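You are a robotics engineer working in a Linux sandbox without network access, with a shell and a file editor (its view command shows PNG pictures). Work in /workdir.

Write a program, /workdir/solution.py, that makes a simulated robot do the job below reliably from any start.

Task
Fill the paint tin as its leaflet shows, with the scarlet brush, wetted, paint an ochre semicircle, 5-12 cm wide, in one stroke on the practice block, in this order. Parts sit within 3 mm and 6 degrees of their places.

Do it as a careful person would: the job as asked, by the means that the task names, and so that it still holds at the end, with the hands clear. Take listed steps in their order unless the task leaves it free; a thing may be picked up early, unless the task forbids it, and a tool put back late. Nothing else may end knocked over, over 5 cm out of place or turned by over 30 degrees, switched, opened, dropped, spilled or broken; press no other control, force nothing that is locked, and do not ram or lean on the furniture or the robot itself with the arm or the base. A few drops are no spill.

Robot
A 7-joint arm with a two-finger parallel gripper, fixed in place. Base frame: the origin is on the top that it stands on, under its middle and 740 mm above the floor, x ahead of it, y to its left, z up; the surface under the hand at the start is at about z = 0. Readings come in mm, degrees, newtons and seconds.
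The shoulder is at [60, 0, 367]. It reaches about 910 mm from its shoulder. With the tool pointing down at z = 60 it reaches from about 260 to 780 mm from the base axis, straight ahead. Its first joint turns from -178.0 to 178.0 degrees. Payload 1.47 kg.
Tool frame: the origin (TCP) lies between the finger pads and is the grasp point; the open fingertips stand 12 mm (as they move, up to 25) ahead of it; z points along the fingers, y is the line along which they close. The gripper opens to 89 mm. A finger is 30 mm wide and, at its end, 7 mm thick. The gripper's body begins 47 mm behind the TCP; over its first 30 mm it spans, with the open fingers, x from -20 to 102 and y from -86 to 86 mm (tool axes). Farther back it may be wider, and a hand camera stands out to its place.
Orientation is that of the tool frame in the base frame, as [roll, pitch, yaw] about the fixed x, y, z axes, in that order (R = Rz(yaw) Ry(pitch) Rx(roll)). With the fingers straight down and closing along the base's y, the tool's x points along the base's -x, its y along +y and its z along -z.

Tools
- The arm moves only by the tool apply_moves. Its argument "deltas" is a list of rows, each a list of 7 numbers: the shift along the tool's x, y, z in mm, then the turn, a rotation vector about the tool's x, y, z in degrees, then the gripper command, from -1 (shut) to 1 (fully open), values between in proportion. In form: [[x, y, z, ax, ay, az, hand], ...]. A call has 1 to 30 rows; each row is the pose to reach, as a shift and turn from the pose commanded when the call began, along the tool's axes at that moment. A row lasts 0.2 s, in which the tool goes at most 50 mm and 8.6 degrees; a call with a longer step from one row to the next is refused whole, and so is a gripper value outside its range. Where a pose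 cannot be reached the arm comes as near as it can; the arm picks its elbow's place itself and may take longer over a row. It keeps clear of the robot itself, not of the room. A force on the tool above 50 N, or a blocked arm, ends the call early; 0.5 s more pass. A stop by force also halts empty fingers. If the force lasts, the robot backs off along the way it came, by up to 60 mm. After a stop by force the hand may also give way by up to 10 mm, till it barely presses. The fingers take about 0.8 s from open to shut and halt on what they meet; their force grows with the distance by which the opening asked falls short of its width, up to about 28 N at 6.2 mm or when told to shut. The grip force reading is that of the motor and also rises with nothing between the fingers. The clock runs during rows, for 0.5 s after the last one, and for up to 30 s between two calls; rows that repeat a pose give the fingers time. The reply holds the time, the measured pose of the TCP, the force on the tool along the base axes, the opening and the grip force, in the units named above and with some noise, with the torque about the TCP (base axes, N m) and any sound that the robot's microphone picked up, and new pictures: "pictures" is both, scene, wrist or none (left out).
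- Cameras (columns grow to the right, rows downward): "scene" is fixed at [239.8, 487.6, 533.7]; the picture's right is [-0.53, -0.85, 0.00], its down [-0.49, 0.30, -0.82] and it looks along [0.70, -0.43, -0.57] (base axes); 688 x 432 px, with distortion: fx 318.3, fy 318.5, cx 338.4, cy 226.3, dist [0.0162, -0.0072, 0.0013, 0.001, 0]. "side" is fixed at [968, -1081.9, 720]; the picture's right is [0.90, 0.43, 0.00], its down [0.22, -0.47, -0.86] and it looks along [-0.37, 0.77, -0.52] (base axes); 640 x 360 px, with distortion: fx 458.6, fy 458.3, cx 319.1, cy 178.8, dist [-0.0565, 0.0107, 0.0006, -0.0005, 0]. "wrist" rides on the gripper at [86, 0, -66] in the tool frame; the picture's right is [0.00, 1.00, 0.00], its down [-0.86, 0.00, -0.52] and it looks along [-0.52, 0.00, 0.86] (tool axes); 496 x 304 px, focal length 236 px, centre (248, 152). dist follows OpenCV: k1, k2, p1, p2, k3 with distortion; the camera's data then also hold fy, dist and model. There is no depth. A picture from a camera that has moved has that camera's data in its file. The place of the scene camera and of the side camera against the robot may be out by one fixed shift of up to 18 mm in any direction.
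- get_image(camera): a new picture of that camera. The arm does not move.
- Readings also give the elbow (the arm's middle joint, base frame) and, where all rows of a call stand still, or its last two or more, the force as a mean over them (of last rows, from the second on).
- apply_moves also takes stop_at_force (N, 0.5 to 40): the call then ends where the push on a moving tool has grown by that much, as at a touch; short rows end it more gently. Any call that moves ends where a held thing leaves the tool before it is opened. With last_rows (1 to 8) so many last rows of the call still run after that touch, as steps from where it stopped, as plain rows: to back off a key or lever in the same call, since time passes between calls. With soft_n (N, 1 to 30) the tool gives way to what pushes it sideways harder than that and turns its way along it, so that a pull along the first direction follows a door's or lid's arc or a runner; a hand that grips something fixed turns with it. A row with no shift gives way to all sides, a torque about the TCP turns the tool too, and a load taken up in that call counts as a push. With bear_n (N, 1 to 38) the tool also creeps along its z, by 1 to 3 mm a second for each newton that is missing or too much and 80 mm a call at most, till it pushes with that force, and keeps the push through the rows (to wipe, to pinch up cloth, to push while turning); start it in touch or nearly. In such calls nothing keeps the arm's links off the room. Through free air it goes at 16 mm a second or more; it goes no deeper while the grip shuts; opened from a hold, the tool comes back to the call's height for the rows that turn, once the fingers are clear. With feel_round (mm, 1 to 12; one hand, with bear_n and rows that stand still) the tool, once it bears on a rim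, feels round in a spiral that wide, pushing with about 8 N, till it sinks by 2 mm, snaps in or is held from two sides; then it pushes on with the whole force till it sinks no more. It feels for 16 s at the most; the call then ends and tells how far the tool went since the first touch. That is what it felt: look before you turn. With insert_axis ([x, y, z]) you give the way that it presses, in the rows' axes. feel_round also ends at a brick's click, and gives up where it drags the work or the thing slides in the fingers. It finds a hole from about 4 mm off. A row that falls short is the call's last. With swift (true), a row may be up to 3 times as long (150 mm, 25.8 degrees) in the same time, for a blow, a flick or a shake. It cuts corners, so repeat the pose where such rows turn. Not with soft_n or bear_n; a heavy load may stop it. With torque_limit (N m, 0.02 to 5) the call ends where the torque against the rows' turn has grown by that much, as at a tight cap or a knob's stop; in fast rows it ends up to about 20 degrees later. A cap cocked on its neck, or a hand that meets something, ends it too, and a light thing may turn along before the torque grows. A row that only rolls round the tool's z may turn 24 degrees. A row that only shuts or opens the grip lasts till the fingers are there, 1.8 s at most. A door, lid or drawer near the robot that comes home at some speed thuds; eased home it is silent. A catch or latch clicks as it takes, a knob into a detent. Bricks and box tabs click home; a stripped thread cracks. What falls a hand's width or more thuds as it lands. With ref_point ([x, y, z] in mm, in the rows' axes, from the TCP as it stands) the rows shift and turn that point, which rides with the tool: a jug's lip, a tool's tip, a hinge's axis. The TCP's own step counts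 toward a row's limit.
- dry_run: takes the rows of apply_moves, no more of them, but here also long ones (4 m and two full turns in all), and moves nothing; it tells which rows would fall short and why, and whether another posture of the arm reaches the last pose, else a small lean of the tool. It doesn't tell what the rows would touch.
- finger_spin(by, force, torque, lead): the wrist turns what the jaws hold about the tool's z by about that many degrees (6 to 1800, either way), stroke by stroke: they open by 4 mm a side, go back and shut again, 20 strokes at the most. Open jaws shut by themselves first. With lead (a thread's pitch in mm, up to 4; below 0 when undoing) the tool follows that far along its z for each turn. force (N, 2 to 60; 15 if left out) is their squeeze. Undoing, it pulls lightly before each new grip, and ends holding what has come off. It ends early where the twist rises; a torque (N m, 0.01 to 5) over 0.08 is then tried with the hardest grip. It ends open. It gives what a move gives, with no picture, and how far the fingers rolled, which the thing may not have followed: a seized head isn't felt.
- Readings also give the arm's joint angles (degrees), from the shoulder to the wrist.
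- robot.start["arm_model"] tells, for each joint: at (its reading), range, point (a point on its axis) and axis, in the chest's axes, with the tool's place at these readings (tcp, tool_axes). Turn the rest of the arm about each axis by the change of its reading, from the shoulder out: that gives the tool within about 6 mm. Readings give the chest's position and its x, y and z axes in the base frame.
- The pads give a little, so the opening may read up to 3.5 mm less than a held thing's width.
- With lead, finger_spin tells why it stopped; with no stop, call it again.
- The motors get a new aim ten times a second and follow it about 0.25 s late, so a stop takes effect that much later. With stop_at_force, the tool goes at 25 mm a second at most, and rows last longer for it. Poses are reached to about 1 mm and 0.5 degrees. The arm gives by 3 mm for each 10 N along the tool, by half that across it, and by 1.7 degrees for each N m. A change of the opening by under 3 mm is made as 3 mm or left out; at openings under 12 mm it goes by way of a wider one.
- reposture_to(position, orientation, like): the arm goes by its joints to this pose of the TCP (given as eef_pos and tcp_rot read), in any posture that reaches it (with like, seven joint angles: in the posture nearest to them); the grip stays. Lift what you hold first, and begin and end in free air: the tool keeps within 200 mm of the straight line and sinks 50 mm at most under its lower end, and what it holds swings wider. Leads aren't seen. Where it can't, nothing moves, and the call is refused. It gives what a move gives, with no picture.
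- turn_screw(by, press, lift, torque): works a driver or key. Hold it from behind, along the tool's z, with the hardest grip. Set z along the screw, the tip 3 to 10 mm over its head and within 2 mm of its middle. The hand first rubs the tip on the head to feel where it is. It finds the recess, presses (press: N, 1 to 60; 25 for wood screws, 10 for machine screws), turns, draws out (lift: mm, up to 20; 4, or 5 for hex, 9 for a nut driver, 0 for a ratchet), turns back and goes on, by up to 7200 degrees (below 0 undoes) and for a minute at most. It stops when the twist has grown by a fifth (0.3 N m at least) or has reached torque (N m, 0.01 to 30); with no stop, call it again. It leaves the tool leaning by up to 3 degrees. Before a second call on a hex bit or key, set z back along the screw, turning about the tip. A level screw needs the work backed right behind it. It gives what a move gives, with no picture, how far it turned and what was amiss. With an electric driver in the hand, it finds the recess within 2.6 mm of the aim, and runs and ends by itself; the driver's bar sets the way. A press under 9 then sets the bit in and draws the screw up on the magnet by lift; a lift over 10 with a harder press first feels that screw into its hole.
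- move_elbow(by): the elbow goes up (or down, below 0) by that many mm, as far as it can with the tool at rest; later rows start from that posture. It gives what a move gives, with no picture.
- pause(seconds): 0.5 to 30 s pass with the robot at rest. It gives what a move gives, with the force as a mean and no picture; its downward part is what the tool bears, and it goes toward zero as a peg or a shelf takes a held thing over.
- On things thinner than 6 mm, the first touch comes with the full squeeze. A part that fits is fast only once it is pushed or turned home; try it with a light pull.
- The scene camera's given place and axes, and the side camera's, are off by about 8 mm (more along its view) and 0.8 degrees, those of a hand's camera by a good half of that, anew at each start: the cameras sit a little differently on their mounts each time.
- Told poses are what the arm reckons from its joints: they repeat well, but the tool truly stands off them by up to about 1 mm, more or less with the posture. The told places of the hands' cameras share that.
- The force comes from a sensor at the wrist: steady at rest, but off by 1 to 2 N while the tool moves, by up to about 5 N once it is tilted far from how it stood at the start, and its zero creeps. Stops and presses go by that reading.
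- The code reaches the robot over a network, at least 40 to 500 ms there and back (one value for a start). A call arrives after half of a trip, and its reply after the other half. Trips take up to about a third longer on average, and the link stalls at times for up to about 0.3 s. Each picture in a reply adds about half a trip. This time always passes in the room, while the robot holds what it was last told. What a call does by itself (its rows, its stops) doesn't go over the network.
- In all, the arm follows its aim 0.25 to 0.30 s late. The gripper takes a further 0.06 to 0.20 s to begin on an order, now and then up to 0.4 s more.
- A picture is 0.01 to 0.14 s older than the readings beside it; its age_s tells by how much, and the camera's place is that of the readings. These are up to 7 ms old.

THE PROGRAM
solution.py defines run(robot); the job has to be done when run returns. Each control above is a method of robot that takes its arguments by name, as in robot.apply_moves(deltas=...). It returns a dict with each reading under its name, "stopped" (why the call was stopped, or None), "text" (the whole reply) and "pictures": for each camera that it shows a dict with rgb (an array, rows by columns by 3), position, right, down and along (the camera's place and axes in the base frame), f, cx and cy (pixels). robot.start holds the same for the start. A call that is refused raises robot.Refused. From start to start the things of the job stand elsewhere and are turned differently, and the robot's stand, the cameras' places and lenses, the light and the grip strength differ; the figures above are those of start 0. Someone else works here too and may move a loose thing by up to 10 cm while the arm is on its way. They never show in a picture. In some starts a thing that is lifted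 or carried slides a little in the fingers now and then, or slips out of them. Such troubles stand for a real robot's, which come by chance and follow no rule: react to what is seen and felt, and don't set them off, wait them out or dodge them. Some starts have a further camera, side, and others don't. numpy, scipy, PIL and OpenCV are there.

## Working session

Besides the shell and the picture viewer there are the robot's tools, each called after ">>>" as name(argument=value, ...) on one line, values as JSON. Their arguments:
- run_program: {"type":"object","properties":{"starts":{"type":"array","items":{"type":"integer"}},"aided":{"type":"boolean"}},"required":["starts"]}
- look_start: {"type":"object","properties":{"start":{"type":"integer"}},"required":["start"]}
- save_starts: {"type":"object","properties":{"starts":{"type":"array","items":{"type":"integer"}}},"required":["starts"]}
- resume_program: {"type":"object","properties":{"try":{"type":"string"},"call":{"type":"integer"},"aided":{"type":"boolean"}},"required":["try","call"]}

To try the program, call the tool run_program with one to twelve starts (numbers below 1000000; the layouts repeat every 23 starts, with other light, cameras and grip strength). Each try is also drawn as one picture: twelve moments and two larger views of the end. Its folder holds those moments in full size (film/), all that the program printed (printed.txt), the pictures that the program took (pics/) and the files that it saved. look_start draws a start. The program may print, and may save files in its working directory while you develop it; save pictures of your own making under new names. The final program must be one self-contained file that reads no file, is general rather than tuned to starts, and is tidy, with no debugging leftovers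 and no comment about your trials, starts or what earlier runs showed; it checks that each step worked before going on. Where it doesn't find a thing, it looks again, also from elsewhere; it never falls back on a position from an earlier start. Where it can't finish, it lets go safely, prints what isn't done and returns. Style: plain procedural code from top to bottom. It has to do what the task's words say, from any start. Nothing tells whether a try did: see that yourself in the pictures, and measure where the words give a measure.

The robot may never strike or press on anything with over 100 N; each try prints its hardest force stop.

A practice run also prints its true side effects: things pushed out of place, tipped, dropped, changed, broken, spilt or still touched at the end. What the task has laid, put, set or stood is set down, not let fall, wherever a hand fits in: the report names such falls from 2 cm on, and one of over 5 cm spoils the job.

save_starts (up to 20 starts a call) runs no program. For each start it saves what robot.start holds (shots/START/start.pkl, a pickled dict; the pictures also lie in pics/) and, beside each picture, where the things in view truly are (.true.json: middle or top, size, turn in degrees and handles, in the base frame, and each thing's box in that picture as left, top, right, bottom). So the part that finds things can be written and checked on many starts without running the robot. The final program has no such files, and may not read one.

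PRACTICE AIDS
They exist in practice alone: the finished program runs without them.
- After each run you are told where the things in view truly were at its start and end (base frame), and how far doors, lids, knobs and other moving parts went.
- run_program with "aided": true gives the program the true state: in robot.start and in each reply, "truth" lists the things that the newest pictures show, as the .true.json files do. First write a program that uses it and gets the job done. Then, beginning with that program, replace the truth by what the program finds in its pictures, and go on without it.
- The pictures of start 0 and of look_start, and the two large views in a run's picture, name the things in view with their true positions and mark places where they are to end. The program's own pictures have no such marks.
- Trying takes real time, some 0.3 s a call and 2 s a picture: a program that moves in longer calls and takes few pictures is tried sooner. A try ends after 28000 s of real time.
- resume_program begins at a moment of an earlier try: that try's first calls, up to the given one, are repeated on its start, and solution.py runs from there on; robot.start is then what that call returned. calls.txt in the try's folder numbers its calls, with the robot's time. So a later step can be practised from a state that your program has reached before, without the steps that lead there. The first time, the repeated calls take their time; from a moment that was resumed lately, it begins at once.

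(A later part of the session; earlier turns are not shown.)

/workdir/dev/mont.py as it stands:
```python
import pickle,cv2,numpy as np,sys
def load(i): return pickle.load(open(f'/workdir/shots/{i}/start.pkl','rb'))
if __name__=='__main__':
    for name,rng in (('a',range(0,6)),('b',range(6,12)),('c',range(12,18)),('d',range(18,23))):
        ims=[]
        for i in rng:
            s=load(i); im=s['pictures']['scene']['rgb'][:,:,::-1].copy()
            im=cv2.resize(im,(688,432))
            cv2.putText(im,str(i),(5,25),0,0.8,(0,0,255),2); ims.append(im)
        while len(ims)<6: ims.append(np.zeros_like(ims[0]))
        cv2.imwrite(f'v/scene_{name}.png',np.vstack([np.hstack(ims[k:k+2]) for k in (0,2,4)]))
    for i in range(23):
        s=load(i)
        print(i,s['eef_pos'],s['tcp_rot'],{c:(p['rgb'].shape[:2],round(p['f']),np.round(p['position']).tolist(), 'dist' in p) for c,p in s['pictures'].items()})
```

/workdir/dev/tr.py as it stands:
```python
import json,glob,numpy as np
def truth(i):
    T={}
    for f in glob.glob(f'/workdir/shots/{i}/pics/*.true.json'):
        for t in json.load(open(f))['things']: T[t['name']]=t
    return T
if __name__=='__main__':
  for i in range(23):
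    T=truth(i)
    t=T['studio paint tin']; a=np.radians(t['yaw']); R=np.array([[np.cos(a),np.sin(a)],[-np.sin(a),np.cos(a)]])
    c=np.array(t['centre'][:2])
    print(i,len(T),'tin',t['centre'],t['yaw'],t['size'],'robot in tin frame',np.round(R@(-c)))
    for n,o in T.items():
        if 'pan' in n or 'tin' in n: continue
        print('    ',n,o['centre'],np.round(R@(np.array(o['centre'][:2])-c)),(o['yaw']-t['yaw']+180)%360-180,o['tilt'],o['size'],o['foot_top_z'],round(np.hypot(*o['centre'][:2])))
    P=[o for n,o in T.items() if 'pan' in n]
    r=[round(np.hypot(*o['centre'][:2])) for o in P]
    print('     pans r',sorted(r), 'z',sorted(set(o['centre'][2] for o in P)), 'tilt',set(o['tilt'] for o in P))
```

```bash
cd /workdir && wc -l dev/p/*.py && cat dev/p/a_head.py
```

```text
  103 dev/p/a_head.py
  270 dev/p/b_arm.py
  316 dev/p/c_cam.py
   36 dev/p/z_collect.py
  725 total
"""Fill the paint tin as its leaflet shows, then paint an ochre semicircle on the practice block.

Lengths are in mm and angles in degrees. A pose is a pair (position, rotation matrix) in the base
frame. The tin's own frame has x along the rows of wells and y towards the open lid.
"""
import itertools

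import cv2
import numpy as np
from scipy.ndimage import gaussian_filter1d
from scipy.optimize import least_squares, linear_sum_assignment
from scipy.spatial.transform import Rotation

# The leaflet's order: the row by the hinge from left to right, then the front row, then the tube.
NAMES = ["lemon yellow", "yellow ochre", "orange", "cadmium red", "rose", "violet",
         "cobalt blue", "turquoise", "sap green", "burnt umber", "lamp black", "chinese white"]
COLOURS = np.array([[235, 215, 30], [190, 140, 45], [238, 110, 20], [210, 35, 30], [225, 90, 160],
                    [95, 45, 150], [35, 70, 185], [25, 150, 155], [60, 135, 35], [100, 58, 35],
                    [35, 35, 38], [235, 235, 228]], float)
OCHRE, WHITE = 1, 11

# Sizes of the things. Heights count from the table top.
MAT_TOP, TRAY_TOP, WELL_FLOOR, CHART_TOP, PAPER_TOP, CUP_TOP = 12.0, 21.0, 16.0, 14.0, 20.0, 62.0
TRAY = np.array([79.15, 60.05])
WELLS = np.array([[-59.5 + 23.8 * i, y] for y in (36.0, -10.0) for i in range(6)])
SWATCHES = np.array([[-59.7 + 23.9 * i, y, CHART_TOP] for y in (160.2, 105.0) for i in range(6)])
GROOVE = np.array([0.0, -46.5])
PAN = np.array([9.5, 15.0, 5.5])
BLOCK = np.array([85.0, 62.5])
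CUP_RADIUS = 32.0

# The hand: its camera, and how far the fingertips stand ahead of the TCP at each opening.
CAMERA_AT = np.array([86.0, 0.0, -66.0])
CAMERA_AXES = Rotation.from_matrix([[0, -0.8557, -0.5175], [1, 0, 0], [0, -0.5175, 0.8557]]).as_matrix()
TIP_GAPS, TIP_AHEAD = [0, 9, 19, 30, 40, 50, 70, 89], [24.5, 25.2, 25.3, 25.0, 24.1, 22.9, 19.0, 12.0]
UP = np.array([0.0, 0.0, 1.0])

S = {}


class Trouble(Exception):
    """A step did not work out; the caller may look again and retry."""


# ---------------------------------------------------------------- geometry

def turn(axis, degrees):
    return cv2.Rodrigues(np.asarray(axis, float) * np.radians(degrees))[0]


def about_x(degrees):
    return turn([1, 0, 0], degrees)


def about_y(degrees):
    return turn([0, 1, 0], degrees)


def about_z(degrees):
    return turn([0, 0, 1], degrees)


def rotation_vector(R):
    return Rotation.from_matrix(R).as_rotvec(degrees=True)


def unit(v):
    return np.asarray(v, float) / np.linalg.norm(v)


def wrap(degrees, period=360):
    return (degrees + period / 2) % period - period / 2


def heading(v):
    return float(np.degrees(np.arctan2(v[1], v[0])))


def hand_down(yaw, tilt=0.0):
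    """Fingers down with the camera on the side that yaw points to; a positive tilt lifts the camera."""
    return about_z(yaw) @ np.diag([1.0, -1.0, -1.0]) @ about_y(tilt)


def flat_pose(x, y, yaw, z=0.0):
    return np.array([x, y, z], float), about_z(yaw)


def to_base(pose, points):
    return np.asarray(points, float) @ pose[1].T + pose[0]


def to_local(pose, points):
    return (np.asarray(points, float) - pose[0]) @ pose[1]


def grid_points(*axes):
    return np.array(list(itertools.product(*axes)), float)


def tip_ahead(gap):
    return float(np.interp(gap, TIP_GAPS, TIP_AHEAD))
```

```bash
cd /workdir && cat dev/p/b_arm.py
```

```text
# ---------------------------------------------------------------- arm model

def learn_arm(start):
    model, chest = start["arm_model"], np.array(start["chest position"])
    S["arm"] = {"at": np.array(model["at"]), "range": np.array(model["range"]),
                "point": np.array(model["point"]) + chest,
                "axis": np.array([unit(a) for a in model["axis"]]),
                "tcp": np.array(model["tcp"]) + chest,
                "tool": Rotation.from_matrix(np.array(model["tool_axes"]).T).as_matrix()}
    S["shoulder"] = S["arm"]["point"][1]


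def forward(q):
    """The tool's position and rotation, and each joint's point and axis."""
    arm, R, t = S["arm"], np.eye(3), np.zeros(3)
    points, axes = np.empty((7, 3)), np.empty((7, 3))
    for i in range(7):
        points[i], axes[i] = R @ arm["point"][i] + t, R @ arm["axis"][i]
        R = R @ turn(arm["axis"][i], q[i] - arm["at"][i])
        t = points[i] - R @ arm["point"][i]
    return R @ arm["tcp"] + t, R @ arm["tool"], points, axes


def solve_near(p, R, seed, tidy=False):
    """Joint angles for a pose, from a seed; tidy also brings the elbow over the arm's plane."""
    q, weight = np.array(seed, float), np.array([0, 0, 1, 0, 0.25, 0, 0])
    for step in range(45):
        here, axes_now, points, axes = forward(q)
        error = np.r_[p - here, 200 * cv2.Rodrigues(R @ axes_now.T)[0].ravel()]
        miss = np.linalg.norm(error)
        if miss < 0.2 and (not tidy or step > 10):
            return q
        if step > 20 and miss > 15:
            return None
        J = np.r_[np.cross(axes, here - points).T, 200 * axes.T]
        change = np.degrees(J.T @ np.linalg.solve(J @ J.T + 16 * np.eye(6), error))
        if tidy and step < 14:
            null = np.linalg.svd(J)[2][-1]
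            change -= null * np.clip(0.7 * (null @ (weight * q)) / (null @ (weight * null) + 0.02), -10, 10)
        q += change * min(1.0, 25 / max(np.abs(change).max(), 1e-9))
    return None


def within_limits(q, margin=4.0):
    low, high = S["arm"]["range"].T
    return q is not None and np.all(q > low + margin) and np.all(q < high - margin) and q[3] > 28


def postures(p, R):
    """The elbow-up postures that reach a pose, the plainest first."""
    wrist = p - 247 * R[:, 2] - S["shoulder"]
    if np.linalg.norm(wrist) > 715:
        return []
    found = []
    seeds = [(0, 30)] if R[2, 2] < -0.9 else [(0, 0), (90, 60), (-90, 60)]
    for fifth, sixth in seeds:
        q = np.array([heading(wrist), 25, 0, 120, fifth, sixth, 0.0])
        M = forward(q)[1].T @ R
        q[6] = np.degrees(np.arctan2(M[1, 0] - M[0, 1], M[0, 0] + M[1, 1]))
        q = solve_near(p, R, q, tidy=True)
        if q is not None:
            q[::2] = wrap(q[::2])
            if within_limits(q) and abs(q[2]) < 60 and all(np.abs(q - k).max() > 15 for k in found):
                found.append(q)
    return sorted(found, key=awkwardness)


def awkwardness(q):
    return (0.3 * abs(q[2]) + 0.15 * abs(q[4]) + max(0, 55 - q[3]) + 2 * max(0, q[3] - 170)
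            + max(0, abs(q[6]) - 150) + max(0, abs(q[4]) - 150) + max(0, -q[5] - 75))


# ---------------------------------------------------------------- obstacles

def add_box(name, pose, half, margin=1.0):
    S["boxes"][name] = (np.array(pose[0], float), np.array(pose[1], float), np.array(half, float), margin)
    S["packed"] = {}


def drop_box(name):
    S["boxes"].pop(name, None)
    S["packed"] = {}


def box_between(name, frame, low, high, margin=1.0):
    low, high = np.array(low, float), np.array(high, float)
    add_box(name, (to_base(frame, (low + high) / 2), frame[1]), (high - low) / 2, margin)


def room_around(balls, ignore=()):
    """The least free distance between balls (x, y, z, radius) and the known obstacles."""
    key = tuple(ignore)
    if key not in S["packed"]:
        kept = [box for name, box in S["boxes"].items() if name not in ignore]
        S["packed"][key] = [np.array(column) for column in zip(*kept)]
    centre, axes, half, margin = S["packed"][key]
    over = np.abs((balls[None, :, :3] - centre[:, None]) @ axes) - half[:, None]
    distance = np.linalg.norm(np.maximum(over, 0), axis=2) + np.minimum(over.max(axis=2), 0)
    return float((distance - balls[:, 3] - margin[:, None]).min())


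def hand_balls(gap):
    """Balls in the tool frame that cover the hand at an opening."""
    key = round(gap)
    if key not in S["hands"]:
        tip, half = tip_ahead(key), key / 2
        side = [[x, half + y, tip - z, 0] for x in (-15, -7.5, 0, 7.5, 15)
                for y, z in ((0, 0), (7, 0), (0, 7), (7, 7), (0, 16), (13, 16), (13, 30), (0, 30))]
        side += [[x, half + 8, tip - 48, 12] for x in (-8, 8)]
        side += [[0, half * 0.85 + 26, tip - 60, 13], [0, half * 0.72 + 43, tip - 78, 14]]
        side += [[x, y, -49, 3] for x in (-23, 23) for y in (0, 25, 49)]
        side += [[0, 26, -74, 29], [0, 22, -106, 35], [0, 16, -136, 40]]
        middle = [[91, 0, -83, 24], [60, 0, -108, 14], [-42, 0, -102, 30],
                  [0, 0, -172, 52], [0, 0, -215, 46], [0, 0, -255, 48]]
        S["hands"][key] = np.r_[side, np.array(side) * [1, -1, 1, 1], middle]
    return S["hands"][key]


def hand_room(p, R, gap, ignore=(), load=None):
    balls = hand_balls(gap) if load is None else np.r_[hand_balls(gap), load]
    return room_around(np.c_[balls[:, :3] @ R.T + p, balls[:, 3]], ignore)


def arm_room(points):
    along = np.linspace(0, 1, 5)[:, None]
    return room_around(np.c_[points[5] + along * (points[3] - points[5]), [68, 78, 72, 72, 80]], ("column",))


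def posture_room(q, gap, ignore=(), load=None):
    p, R, points, _ = forward(q)
    return min(hand_room(p, R, gap, ignore, load), arm_room(points))


def posture_for(p, R, gap, ignore=(), load=None, room=0.0):
    """A posture for the pose in which hand and arm are free, or None."""
    if hand_room(p, R, gap, ignore, load) >= room:
        for q in postures(p, R):
            if arm_room(forward(q)[2]) >= 0:
                return q
    return None


def follow_poses(q, poses, gap, ignore=(), load=None, room=0.0):
    """The posture after passing through the poses from q, or None if one is blocked or out of reach."""
    for p, R in poses:
        q = solve_near(p, R, q)
        if not within_limits(q, 2) or posture_room(q, gap, ignore, load) < room:
            return None
    return q


def stand_obstacles():
    base = flat_pose(0, 0, 0)
    box_between("table", base, [-2000, -2000, -100], [2000, 2000, 0])
    box_between("stand", base, [-145, -140, 68], [145, 228, 102], 4)
    box_between("foot", base, [-100, -100, 0], [100, 110, 70], 4)
    box_between("column", base, [-15, -75, 100], [135, 75, 470], 8)


# ---------------------------------------------------------------- moving

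def command(name, **arguments):
    try:
        reply = getattr(S["robot"], name)(**arguments)
    except S["robot"].Refused as refusal:
        raise Trouble(f"{name} was refused: {refusal}")
    S["now"] = reply
    return reply


def tool_pose():
    now = S["now"]
    return np.array(now["eef_pos"], float), Rotation.from_euler("xyz", now["tcp_rot"], degrees=True).as_matrix()


def joints():
    return np.array(S["now"]["joint angles"], float)


def opening():
    return float(S["now"]["finger_gap"])


def run_rows(poses, **options):
    """One call through the poses; tells whether something stopped it."""
    here, axes = tool_pose()
    rows = [[float(v) for v in (*(axes.T @ (p - here)), *rotation_vector(axes.T @ R), S["grip"])]
            for p, R in poses]
    return bool(command("apply_moves", deltas=rows, **options)["stopped"])


def move_to(p, R=None, step=30.0, **options):
    """Move straight to a pose; tells whether something stopped the move."""
    while True:
        here, axes = tool_pose()
        spin = rotation_vector(axes.T @ (axes if R is None else R))
        count = int(max(1, np.ceil(np.linalg.norm(p - here) / step), np.ceil(np.linalg.norm(spin) / 7)))
        parts = [i / count for i in range(1, min(count, 29) + 1)]
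        poses = [(here + (p - here) * t, axes @ turn(spin, t)) for t in parts + parts[-1:]]
        stopped = run_rows(poses, **options)
        if stopped or count <= 29:
            return stopped


def move_by(shift, step=30.0, **options):
    return move_to(tool_pose()[0] + shift, None, step, **options)


def set_opening(gap):
    S["grip"] = float(np.clip(gap / 44.5 - 1, -1, 1))
    run_rows([tool_pose()] * 2)


def way_is_free(route, gap, load):
    """Whether the straight joint moves through the postures keep off all obstacles."""
    first, last = (posture_room(q, gap, (), load) for q in (route[0], route[-1]))
    start, end = forward(route[0])[0], forward(route[-1])[0]
    for a, b in zip(route, route[1:]):
        count = int(np.ceil(np.abs((b - a) * [3, 3, 2, 2, 1, 1, 0.5]).max() / 4)) + 1
        for t in np.arange(1, count + 1) / count:
            q = a + t * (b - a)
            p = forward(q)[0]
            need = min(7, first - 1 + 0.1 * np.linalg.norm(p - start), last - 1 + 0.1 * np.linalg.norm(p - end))
            if posture_room(q, gap, (), load) < need:
                return False
    return True


def plan_way(begin, goal, gap, load):
    """Postures from begin to goal, over the lowest of several arches that is free."""
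    start, end = forward(begin)[0], forward(goal)[0]
    count = int(np.ceil(np.abs((goal - begin) * [1 / 30, 1 / 25, 1 / 45, 1 / 40, 1 / 60, 1 / 45, 1 / 400]).max()))
    for lift, pull in ((0, 0), (20, 0), (45, 0), (45, 70), (90, 0), (90, 90), (160, 60), (160, 170), (240, 220)):
        parts = [i / count for i in range(1, count)]
        route = [begin]
        for t in ([0] + parts + [1] if lift else parts):
            q = begin + t * (goal - begin)
            p, R = forward(q)[:2]
            outward = (p - S["shoulder"]) * [1, 1, 0]
            p = p - unit(outward) * np.clip(np.linalg.norm(outward) - 330, 0, pull)
            p[2] = start[2] + t * (end[2] - start[2]) + lift
            route.append(solve_near(p, R, q))
        route.append(goal)
        if all(within_limits(q, 1) for q in route[1:]) and way_is_free(route, gap, load):
            return route[1:]
    return None


def travel(goal):
    """Go through free air to a posture, with whatever is held."""
    begin, gap, load = joints(), opening(), S["load"]
    route = plan_way(begin, goal, gap, load)
    if route is None:
        middle = np.array([(begin[0] + goal[0]) / 2, 0, 0, 130, 0, 50, (begin[6] + goal[6]) / 2])
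        legs = plan_way(begin, middle, gap, load), plan_way(middle, goal, gap, load)
        if None in legs:
            raise Trouble("no free way")
        route = legs[0] + legs[1]
    for q in route:
        p, R = forward(q)[:2]
        reply = command("reposture_to", position=p.tolist(), like=q.tolist(),
                        orientation=Rotation.from_matrix(R).as_euler("xyz", degrees=True).tolist())
        if reply["stopped"]:
            raise Trouble(f"stopped on the way: {reply['stopped']}")


def effort(q):
    return awkwardness(q) + 0.12 * np.abs((q - joints()) * [1, 1, 1, 1, 1, 1, 0.6]).max()
```

```bash
cd /workdir && cat dev/p/c_cam.py dev/p/z_collect.py dev/off.py
```

```text
# ---------------------------------------------------------------- cameras

def make_view(picture):
    axes = Rotation.from_matrix(np.c_[picture["right"], picture["down"], picture["along"]]).as_matrix()
    rgb = np.asarray(picture["rgb"], np.uint8)
    focal = np.array([picture["f"], picture.get("fy", picture["f"])], float)
    centre = np.array([picture["cx"], picture["cy"]], float) - 0.5
    if picture.get("dist") is not None:
        lens = np.array([[focal[0], 0, centre[0]], [0, focal[1], centre[1]], [0, 0, 1]])
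        rgb = cv2.undistort(rgb, lens, np.array(picture["dist"], float))
    told = np.array(picture["position"], float), axes
    return {"rgb": rgb.astype(np.float32), "told": told, "pose": told, "focal": focal, "centre": centre,
            "hidden": np.zeros(rgb.shape[:2], np.uint8)}


def mounted(told, mount):
    return to_base(told, mount[:3]), told[1] @ turn(mount[3:], 1)


def hand_view(picture, tool, gap):
    """A wrist picture with the camera's true place, and a mask of what the fingers hide."""
    view = make_view(picture)
    view["pose"], view["tool"] = mounted(view["told"], S["mount"]), tool
    tip, half = tip_ahead(gap), gap / 2
    parts = [grid_points((-15, 15), (half, half + 7), (tip, tip - 16)),
             grid_points((-15, 15), (half, half + 13), (tip - 16, tip - 45)),
             np.r_[grid_points((-18, 18), (half - 1, half + 18), (tip - 37, tip - 60)),
                   grid_points((-10, 10), (half * 0.72 + 56,), (tip - 70,))]]
    for part, side in itertools.product(parts, (1, -1)):
        outline = project(view, to_base(tool, part * [1, side, 1]))
        cv2.fillConvexPoly(view["hidden"], cv2.convexHull(np.round(outline).astype(np.int32)), 1)
    reach = 5 if S["mount"].any() else 29
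    view["hidden"] = cv2.dilate(view["hidden"], np.ones((reach, reach), np.uint8))
    return view


def look():
    picture = S["robot"].get_image(camera="wrist")["pictures"]["wrist"]
    return hand_view(picture, tool_pose(), opening())


def project(view, points, pose=None):
    local = to_local(pose or view["pose"], points)
    return local[..., :2] / np.maximum(local[..., 2:], 1.0) * view["focal"] + view["centre"]


def sight_line(view, pixel):
    flat = (np.asarray(pixel, float) - view["centre"]) / view["focal"]
    return np.concatenate([flat, np.ones_like(flat[..., :1])], axis=-1) @ view["pose"][1].T


def on_level(view, pixel, z):
    origin, line = view["pose"][0], sight_line(view, pixel)
    return origin + line * (z - origin[2]) / line[..., 2:]


def sample(image, pixels, outside=0):
    """An image's values at pixel positions (an array of any shape whose last axis is column, row)."""
    flat = pixels.reshape(-1, 2).astype(np.float32)
    count = len(flat)
    flat = np.r_[flat, np.zeros((-count % 1024, 2), np.float32)].reshape(-1, 1024, 2)
    values = cv2.remap(image, flat, None, cv2.INTER_LINEAR, borderValue=(outside,) * 4)
    return values.reshape(-1, *image.shape[2:])[:count].reshape(pixels.shape[:-1] + image.shape[2:])


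def seen_at(view, points):
    """The colours at points in space, and where they are in the picture and not hidden."""
    pixels = project(view, points)
    return sample(view["rgb"], pixels), sample(view["hidden"] * np.float32(1), pixels, 1) < 0.01


def level_grid(frame, low, high, z, pitch):
    x, y = np.meshgrid(np.arange(low[0], high[0] + 1e-6, pitch), np.arange(low[1], high[1] + 1e-6, pitch))
    return to_base(frame, np.dstack([x, y, np.full_like(x, z)]))


def look_posture(target, distance, slant=None, aside=0.0):
    """A posture that has the target in the clear part of the picture, seen along about the given direction."""
    slant = -UP if slant is None else unit(slant)
    outward = heading(target - S["shoulder"])
    options = []
    for yaw, tilt in itertools.product(range(-180, 180, 20), (-15, 0, 15, 30, 45, 60)):
        R = hand_down(outward + yaw, tilt)
        line = R @ CAMERA_AXES @ unit([0, -0.08 + aside, 1])
        off = np.degrees(np.arccos(np.clip(line @ slant, -1, 1)))
        options.append((off + 0.25 * abs(tilt), target - distance * line - R @ CAMERA_AT, R))
    best = (np.inf, None)
    for cost, p, R in sorted(options, key=lambda option: option[0]):
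        if cost > best[0] - 8:
            break
        q = posture_for(p, R, opening(), load=S["load"], room=12)
        if q is not None and not stand_hides(p + R @ CAMERA_AT, target):
            best = min(best, (cost + 0.5 * effort(q), q), key=lambda option: option[0])
    return best[1]


def stand_hides(eye, target):
    centre, _, half, _ = S["boxes"]["stand"]
    line = target + np.linspace(0, 1, 25)[:, None] * (eye - target)
    return bool(np.any(np.all(np.abs(line - centre) < half + [6, 6, 4], axis=1)))


def look_at(target, distance, slant=None, aside=0.0):
    for farther in (0, 40, 90, 160):
        q = look_posture(np.asarray(target, float), distance + farther, slant, aside)
        if q is not None:
            travel(q)
            return look()
    raise Trouble("no place to look from")


def contrasts(rgb):
    red, green, blue = rgb[..., 0], rgb[..., 1], rgb[..., 2]
    return np.stack([(red + green + blue) / 3, red - green, 0.8 * ((red + green) / 2 - blue)], axis=-1)


def best_matches(view, draw, frame, reach, z, pitch, yaws, count=1):
    """Where a flat drawing fits the picture best: a list of (score, pose), best first.

    draw(x, y) gives the drawing's colours at points of its own frame, with NaN outside it.
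    """
    size = np.arange(-160, 160.1, pitch)
    x, y = np.meshgrid(size, size)
    points = level_grid(frame, (-reach - 160,) * 2, (reach + 160,) * 2, z, pitch)
    rgb, visible = seen_at(view, points)
    if not visible.any():
        return []
    rgb[~visible] = np.median(rgb[visible], axis=0)
    image = contrasts(rgb).astype(np.float32)
    scores = []
    for yaw in yaws:
        c, s = np.cos(np.radians(yaw)), np.sin(np.radians(yaw))
        drawing = contrasts(draw(c * x + s * y, c * y - s * x))
        inside = np.isfinite(drawing[..., 0]).astype(np.float32)
        drawing = np.nan_to_num(drawing - np.nanmean(drawing, axis=(0, 1))).astype(np.float32)
        sums = [cv2.matchTemplate(image[..., k], inside, cv2.TM_CCORR) for k in range(3)]
        spread = cv2.matchTemplate((image ** 2).sum(axis=2), inside, cv2.TM_CCORR)
        spread = np.maximum(spread - sum(v ** 2 for v in sums) / inside.sum(), 0) + 150 * inside.sum()
        scores.append(cv2.matchTemplate(image, drawing, cv2.TM_CCORR) / np.sqrt(spread * (drawing ** 2).sum()))
    scores, found = np.array(scores), []
    for _ in range(count):
        k, row, column = np.unravel_index(scores.argmax(), scores.shape)
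        place = to_base(frame, [column * pitch - reach, row * pitch - reach, 0]) * [1, 1, 0]
        found.append((float(scores[k, row, column]), (place, frame[1] @ about_z(yaws[k]))))
        near = int(80 / pitch)
        scores[:, max(0, row - near):row + near, max(0, column - near):column + near] = -1
    return found


def find_edges(view, points, normals, reach, strength=12.0):
    """Search across each point for the step from bright to dark: (found, pixel, normal in the picture)."""
    steps = np.arange(-reach - 1.5, reach + 1.51, 0.15)
    lines = points[:, None] + normals[:, None] * steps[:, None]
    rgb, visible = seen_at(view, lines)
    fall = -gaussian_filter1d(rgb.mean(axis=2), 3, axis=1, order=1) / 0.15
    fall[:, :8] = fall[:, -8:] = 0
    pixel = project(view, lines[np.arange(len(points)), fall.argmax(axis=1)])
    along = project(view, points + np.cross(normals, UP)) - project(view, points)
    across = np.c_[-along[:, 1], along[:, 0]] / np.linalg.norm(along, axis=1, keepdims=True)
    return visible.all(axis=1) & (fall.max(axis=1) > strength), pixel, across


def rectangle_outline(half, z, count=22):
    points, normals = [], []
    for axis, side in itertools.product((0, 1), (-1, 1)):
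        for t in np.linspace(-0.9, 0.9, count):
            normal = np.eye(3)[axis] * side
            points.append(normal * half[axis] + np.eye(3)[1 - axis] * half[1 - axis] * t + UP * z)
            normals.append(normal)
    return np.array(points), np.array(normals)


# ---------------------------------------------------------------- the tin

def draw_tin(x, y):
    """The open tin from above, about the middle of its hinge, with the pans that are in it."""
    y = y + 62
    rgb = np.full(x.shape + (3,), np.nan)

    def paint(cx, cy, half_x, half_y, colour):
        rgb[(np.abs(x - cx) < half_x) & (np.abs(y - cy) < half_y)] = colour

    paint(0, 62, 94, 136, (105, 115, 115))
    paint(0, 62, 82, 125, (35, 38, 50))
    paint(0, 0, *TRAY, (235, 235, 232))
    paint(0, 124, 75, 56, (215, 215, 205))
    paint(*GROOVE, 52, 6, (175, 175, 172))
    for i in range(12):
        paint(*SWATCHES[i, :2], 9, 16, COLOURS[i])
        paint(*WELLS[i], 9, 14, COLOURS[i] if i in S["seated"] else (190, 190, 187))
    return rgb


def match_tin(view, frame, reach, pitch, yaws, count=1):
    found = best_matches(view, draw_tin, frame, reach, 18, pitch, yaws, count)
    return [(score, (to_base(pose, [0, -62, 0]), pose[1])) for score, pose in found]


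def tin_marks(view, tin, reach):
    """The tray's edges and the middles of the lid's colour patches, as found in a picture."""
    points, normals = rectangle_outline(TRAY, TRAY_TOP)
    found, pixel, across = find_edges(view, to_base(tin, points), normals @ tin[1].T, reach)
    marks = [(points[found], pixel[found], across[found])]
    for swatch in SWATCHES[:WHITE]:
        patch = level_grid(tin, swatch[:2] - [11.5, 19], swatch[:2] + [11.5, 19], CHART_TOP, 0.5)
        rgb, visible = seen_at(view, patch)
        pale = rgb.min(axis=2)
        high, low = np.percentile(pale, (92, 55))
        if visible.all() and high - low > 25:
            weight = np.clip(2 * (high - pale) / (high - low) - 0.5, 0, 1)[..., None]
            middle = project(view, (patch * weight).sum(axis=(0, 1)) / weight.sum())
            marks.append(([swatch] * 2, [middle] * 2, 1.5 * np.eye(2)))
    return [np.concatenate(column) for column in zip(*marks)]


def mark_errors(view, marks, pose, camera=None):
    points, pixel, across = marks
    return ((project(view, to_base(pose, points), camera) - pixel) * across).sum(axis=1)


def fit_flat(view, pose, find_marks, reaches, height_play):
    """Refine a level pose on one picture: (pose, marks), or None where too little of it fits."""
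    x = np.array([*pose[0][:2], heading(pose[1][:, 0]), 0.0])
    for reach in reaches:
        marks = find_marks(view, flat_pose(*x), reach)
        if len(marks[0]) < 20:
            return None
        fit = least_squares(lambda v: np.r_[mark_errors(view, marks, flat_pose(*v)), v[3] / height_play],
                            x, loss="cauchy", f_scale=max(0.5, reach / 5))
        x = fit.x
    good = np.abs(mark_errors(view, marks, flat_pose(*x))) < 1.2
    grip_on_pose = np.linalg.eigvalsh(fit.jac[:, :3].T @ fit.jac[:, :3])[0]
    if good.sum() < 20 or good.mean() < 0.7 or grip_on_pose < 2:
        return None
    return flat_pose(*x), [column[good] for column in marks]


def tin_in_view(view, guess, reach=40, yaws=range(-12, 13, 4)):
    hinge = to_base(guess, [0, 62, 0]) * [1, 1, 0], guess[1]
    for score, pose in match_tin(view, hinge, reach, 2.5, list(yaws)):
        if score > 0.45:
            return fit_flat(view, pose, tin_marks, (7, 4, 2, 2), 0.5 if S["mount"].any() else 20)
    return None


def set_tin(pose):
    S["tin"] = pose
    box_between("tin", flat_pose(*pose[0][:2], heading(pose[1][:, 0])), [-81, -62, 0], [81, 188, TRAY_TOP], 0.3)
    for i in S["seated"]:
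        add_box(f"well {i}", (to_base(pose, [*WELLS[i], WELL_FLOOR + PAN[2]]), pose[1]), PAN, 0.3)


def guess_tin(views):
    """Likely places of the tin from pictures taken far off, best first."""
    found = []
    for view in views:
        found += match_tin(view, flat_pose(150, 100, 0), 750, 6, list(range(0, 360, 8)), 2)
    found = [(score, pose) for score, pose in found if 200 < np.linalg.norm(pose[0]) < 850]
    support = [sum(s for s, other in found if np.linalg.norm(other[0] - pose[0]) < 50) + score
               for score, pose in found if score > 0.4]
    poses = [pose for score, pose in found if score > 0.4]
    return [poses[k] for k in np.argsort(support)[::-1]]


def find_tin():
    """Look for the tin with the hand's camera, first where the start's pictures suggest."""
    pictures = S["robot"].start["pictures"]
    views = [hand_view(p, tool_pose(), opening()) if name == "wrist" else make_view(p)
             for name, p in pictures.items()]
    bearing = heading(tool_pose()[0] - S["shoulder"])
    bearings = [heading(pose[0] - S["shoulder"]) for pose in guess_tin(views)[:2]]
    for bearing in bearings + [bearing + k for k in (0, 45, -45, 90, -90)]:
        p = S["shoulder"] * [1, 1, 0] + about_z(bearing) @ [370, 0, 300]
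        q = posture_for(p, hand_down(bearing, 35), opening())
        if q is None:
            continue
        travel(q)
        view = look()
        for guess in guess_tin([view]):
            fit = tin_in_view(view, guess)
            if fit is not None:
                return fit[0]
    raise Trouble("the paint tin was not found")


def calibrate(tin):
    """Work out how the hand's camera sits on its mount, from pictures of the tin from all round."""
    shots = []
    for yaw, tilt, distance in ((-90, 20, 260), (0, 0, 210), (90, 25, 220), (180, 0, 210), (-90, -5, 190),
                                (45, 25, 250), (135, 25, 250), (-30, 25, 230), (-150, 25, 230)):
        R = hand_down(heading(tin[1][:, 0]) + yaw, tilt)
        p = to_base(tin, [0, 40, 18]) - R @ (CAMERA_AT + distance * CAMERA_AXES @ unit([0, -0.15, 1]))
        q = posture_for(p, R, opening(), room=15)
        if q is not None and len(shots) < 6:
            shots.append(q)
    fits = []
    for q in sorted(shots, key=lambda q: q[6]):
        travel(q)
        view = look()
        fit = tin_in_view(view, tin)
        if fit is not None:
            fits.append((view, fit[1]))
    if len(fits) < 4:
        raise Trouble("too few clear pictures of the tin")

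    def errors(x):
        seen = [mark_errors(view, marks, flat_pose(*x[6:]), mounted(view["told"], x[:6])) for view, marks in fits]
        return np.concatenate(seen + [x[:3] / 10, x[3:6], x[9:] * 2])

    fit = least_squares(errors, [0] * 6 + [*tin[0][:2], heading(tin[1][:, 0]), 0], loss="soft_l1", f_scale=0.5)
    if np.sqrt(np.mean(fit.fun ** 2)) > 0.9:
        raise Trouble("the pictures of the tin do not agree")
    S["mount"] = fit.x[:6]
    return flat_pose(*fit.x[6:])


import pickle
def begin(robot):
    S.update(robot=robot, now=robot.start, grip=1.0, load=None, boxes={}, packed={}, hands={}, mount=np.zeros(6), seated=set())
    learn_arm(robot.start); stand_obstacles()
def bench_obstacles(b):
    box_between("mat", b, [-408,-88,0],[398,230,MAT_TOP])
    box_between("wall", b, [-2000,470,0],[2000,600,2000],10)
    box_between("shelf", b, [-2000,80,640],[2000,600,900],10)
    R=b[1]@about_x(-26)
    add_box("leaflet",(to_base(b,[0,268,0])+R@[0,60,160],R),[240,60,170],3)
    box_between("cup", b, [115,105,0],[185,175,CUP_TOP],3)
    box_between("low", b, [-600,-400,0],[600,260,35],1)
def run(robot):
    np.set_printoptions(suppress=True,precision=2,linewidth=150)
    begin(robot); import time; t0=time.time()
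    T={t['name']:t for t in robot.start['truth']}
    tin=find_tin(); print('tin',tin[0],heading(tin[1][:,0]))
    bench_obstacles(tin); set_tin(tin)
    tin=calibrate(tin); print('cal',tin[0],heading(tin[1][:,0]),S['mount'])
    D={'tin':tin,'mount':S['mount'],'survey':[],'close':[]}
    def keep(v):
        r=robot.get_image(camera='wrist') if 0 else S['now']
        for t in r.get('truth') or []: T[t['name']]=t
        v=dict(v); v['rgb']=v['rgb'].astype('u1'); v['truth']=dict(T); return v
    for x,y in ((270,-130),(270,110),(0,190),(-160,170),(-330,130),(-330,-90),(-280,-240),(-120,-40),(-40,-200)):
        try: D['survey'].append(keep(look_at(to_base(tin,[x,y,10]),290)))
        except Trouble as e: print(x,y,e)
    names=[n for n,t in T.items() if 'pan' in n and (t['tilt'] or 'white' in n or 'black' in n or 'ochre' in n)]
    for n in names+['travel brush tube','scarlet brush']:
        c=np.array(T[n]['centre']); out=heading(c-S['shoulder']); vs=[]
        for a in ((None,0,120,240) if 'pan' in n else (None,)):
            try: vs.append(keep(look_at(c,160 if 'pan' in n else 190,None if a is None else about_z(out+a)@[0.6,0,-1])))
            except Trouble as e: print(n,a,e)
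        D['close'].append((n,vs))
    D['cup']=[keep(look_at(to_base(tin,[150,140,50]),190,s)) for s in (None,tin[1]@[0,.4,-1])]
    pickle.dump(D,open('data.pkl','wb')); print('real',round(time.time()-t0))
import sys,glob,pickle,time
sys.path.insert(0,'/workdir/dev')
for f in sorted(glob.glob('/workdir/dev/p/[a-y]_*.py')): exec(compile(open(f).read(),f,'exec'))
from mont import load
from tr import truth
np.set_printoptions(suppress=True,precision=2,linewidth=170)
def offline(i):
    s=load(i); S.clear(); S.update(now=s, grip=1.0, load=None, boxes={}, packed={}, hands={}, mount=np.zeros(6), seated=set(), pans=[])
    learn_arm(s); stand_obstacles(); return s
```

```bash
cd /workdir && cat dev/tr.py dev/mont.py dev/show.py && python3 -c "
import sys; sys.path.insert(0,'dev')
from tr import truth
t=truth(2)
print(type(t))
for k in (t if isinstance(t,list) else t.values()): print(k)
" | cut -c1-260; cat dev/p/[a-y]_*.py dev/p/z_collect.py > solution.py
```

```text
import json,glob,numpy as np
def truth(i):
    T={}
    for f in glob.glob(f'/workdir/shots/{i}/pics/*.true.json'):
        for t in json.load(open(f))['things']: T[t['name']]=t
    return T
if __name__=='__main__':
  for i in range(23):
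    T=truth(i)
    t=T['studio paint tin']; a=np.radians(t['yaw']); R=np.array([[np.cos(a),np.sin(a)],[-np.sin(a),np.cos(a)]])
    c=np.array(t['centre'][:2])
    print(i,len(T),'tin',t['centre'],t['yaw'],t['size'],'robot in tin frame',np.round(R@(-c)))
    for n,o in T.items():
        if 'pan' in n or 'tin' in n: continue
        print('    ',n,o['centre'],np.round(R@(np.array(o['centre'][:2])-c)),(o['yaw']-t['yaw']+180)%360-180,o['tilt'],o['size'],o['foot_top_z'],round(np.hypot(*o['centre'][:2])))
    P=[o for n,o in T.items() if 'pan' in n]
    r=[round(np.hypot(*o['centre'][:2])) for o in P]
    print('     pans r',sorted(r), 'z',sorted(set(o['centre'][2] for o in P)), 'tilt',set(o['tilt'] for o in P))
import pickle,cv2,numpy as np,sys
def load(i): return pickle.load(open(f'/workdir/shots/{i}/start.pkl','rb'))
if __name__=='__main__':
    for name,rng in (('a',range(0,6)),('b',range(6,12)),('c',range(12,18)),('d',range(18,23))):
        ims=[]
        for i in rng:
            s=load(i); im=s['pictures']['scene']['rgb'][:,:,::-1].copy()
            im=cv2.resize(im,(688,432))
            cv2.putText(im,str(i),(5,25),0,0.8,(0,0,255),2); ims.append(im)
        while len(ims)<6: ims.append(np.zeros_like(ims[0]))
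        cv2.imwrite(f'v/scene_{name}.png',np.vstack([np.hstack(ims[k:k+2]) for k in (0,2,4)]))
    for i in range(23):
        s=load(i)
        print(i,s['eef_pos'],s['tcp_rot'],{c:(p['rgb'].shape[:2],round(p['f']),np.round(p['position']).tolist(), 'dist' in p) for c,p in s['pictures'].items()})
import sys,pickle,cv2,numpy as np,glob
# show.py dir scale cols names...
d=sys.argv[1]; s=float(sys.argv[2]); cols=int(sys.argv[3]); ims=[]
for n in sys.argv[4:]:
    f=glob.glob(f'{d}/**/{n}.pkl',recursive=True)
    if f: im=pickle.load(open(f[0],'rb'))['rgb'][:,:,::-1]
    else: im=cv2.imread(sorted(glob.glob(f'{d}/pics/{n}*.png'))[0])
    im=cv2.resize(im,(int(496*s),int(304*s)),interpolation=cv2.INTER_CUBIC); cv2.putText(im,n,(5,20),0,0.6,(0,0,255),2); ims.append(im)
while len(ims)%cols: ims.append(np.zeros_like(ims[0]))
cv2.imwrite('/workdir/v/a.png',np.vstack([np.hstack(ims[k:k+cols]) for k in range(0,len(ims),cols)]))
<class 'dict'>
{'name': 'studio paint tin', 'centre': [490.0, 230.0, 17.0], 'size': [160.0, 122.0, 9.0], 'yaw': 0.0, 'tilt': 0, 'foot_top_z': [12.0, 21.0], 'box': [327, 155, 389, 187]}
{'name': 'lemon yellow whole pan', 'centre': [389.0, 127.0, 6.0], 'size': [19.0, 30.0, 11.0], 'yaw': 126.0, 'tilt': 0, 'foot_top_z': [0.0, 11.0], 'box': [329, 194, 341, 204]}
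{'name': 'yellow ochre whole pan', 'centre': [165.0, 206.0, 18.0], 'size': [19.0, 30.0, 11.0], 'yaw': 116.0, 'tilt': 0, 'foot_top_z': [12.0, 23.0], 'box': [244, 189, 257, 199]}
{'name': 'orange whole pan', 'centre': [450.0, 475.0, 13.0], 'size': [19.0, 30.0, 11.0], 'yaw': -22.0, 'tilt': 28, 'foot_top_z': [0.0, 26.0], 'box': [321, 135, 328, 139]}
{'name': 'cadmium red whole pan', 'centre': [193.0, 417.0, 18.0], 'size': [19.0, 30.0, 11.0], 'yaw': 153.0, 'tilt': 0, 'foot_top_z': [12.0, 23.0], 'box': [250, 151, 259, 158]}
{'name': 'rose whole pan', 'centre': [169.0, 153.0, 18.0], 'size': [19.0, 30.0, 11.0], 'yaw': -171.0, 'tilt': 0, 'foot_top_z': [12.0, 23.0], 'box': [249, 199, 259, 210]}
{'name': 'violet whole pan', 'centre': [568.0, 135.0, 13.0], 'size': [19.0, 30.0, 11.0], 'yaw': 155.0, 'tilt': 29, 'foot_top_z': [0.0, 26.0], 'box': [389, 178, 397, 189]}
{'name': 'cobalt blue whole pan', 'centre': [245.0, 424.0, 18.0], 'size': [19.0, 30.0, 11.0], 'yaw': -46.0, 'tilt': 0, 'foot_top_z': [12.0, 23.0], 'box': [264, 147, 275, 155]}
{'name': 'turquoise whole pan', 'centre': [119.0, 257.0, 18.0], 'size': [19.0, 30.0, 11.0], 'yaw': -43.0, 'tilt': 0, 'foot_top_z': [12.0, 23.0]}
{'name': 'sap green whole pan', 'centre': [236.0, 217.0, 18.0], 'size': [19.0, 30.0, 11.0], 'yaw': 142.0, 'tilt': 0, 'foot_top_z': [12.0, 23.0], 'box': [270, 182, 281, 192]}
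{'name': 'burnt umber whole pan', 'centre': [297.0, 122.0, 10.0], 'size': [19.0, 30.0, 11.0], 'yaw': 122.0, 'tilt': 90, 'foot_top_z': [0.0, 19.0], 'box': [297, 199, 309, 211]}
{'name': 'lamp black whole pan', 'centre': [235.0, 134.0, 13.0], 'size': [19.0, 30.0, 11.0], 'yaw': 141.0, 'tilt': 28, 'foot_top_z': [0.0, 26.0], 'box': [273, 199, 285, 212]}
{'name': 'chinese white whole pan', 'centre': [367.0, 345.0, 18.0], 'size': [19.0, 30.0, 11.0], 'yaw': -120.0, 'tilt': 0, 'foot_top_z': [12.0, 23.0], 'box': [305, 154, 315, 161]}
{'name': 'travel brush tube', 'centre': [290.0, 380.0, 24.0], 'size': [100.0, 9.0, 9.0], 'yaw': 0.0, 'tilt': 9, 'foot_top_z': [19.0, 30.0], 'box': [269, 150, 300, 158]}
{'name': 'scarlet brush', 'centre': [765.0, 320.0, 27.0], 'size': [10.0, 10.0, 200.0], 'yaw': 180.0, 'tilt': 91, 'foot_top_z': [20.0, 34.0], 'box': [397, 135, 449, 145]}
{'name': 'practice block', 'centre': [695.0, 220.0, 16.0], 'size': [170.0, 125.0, 8.0], 'yaw': 0.0, 'tilt': 0, 'foot_top_z': [12.0, 20.0], 'box': [386, 146, 453, 178]}
```

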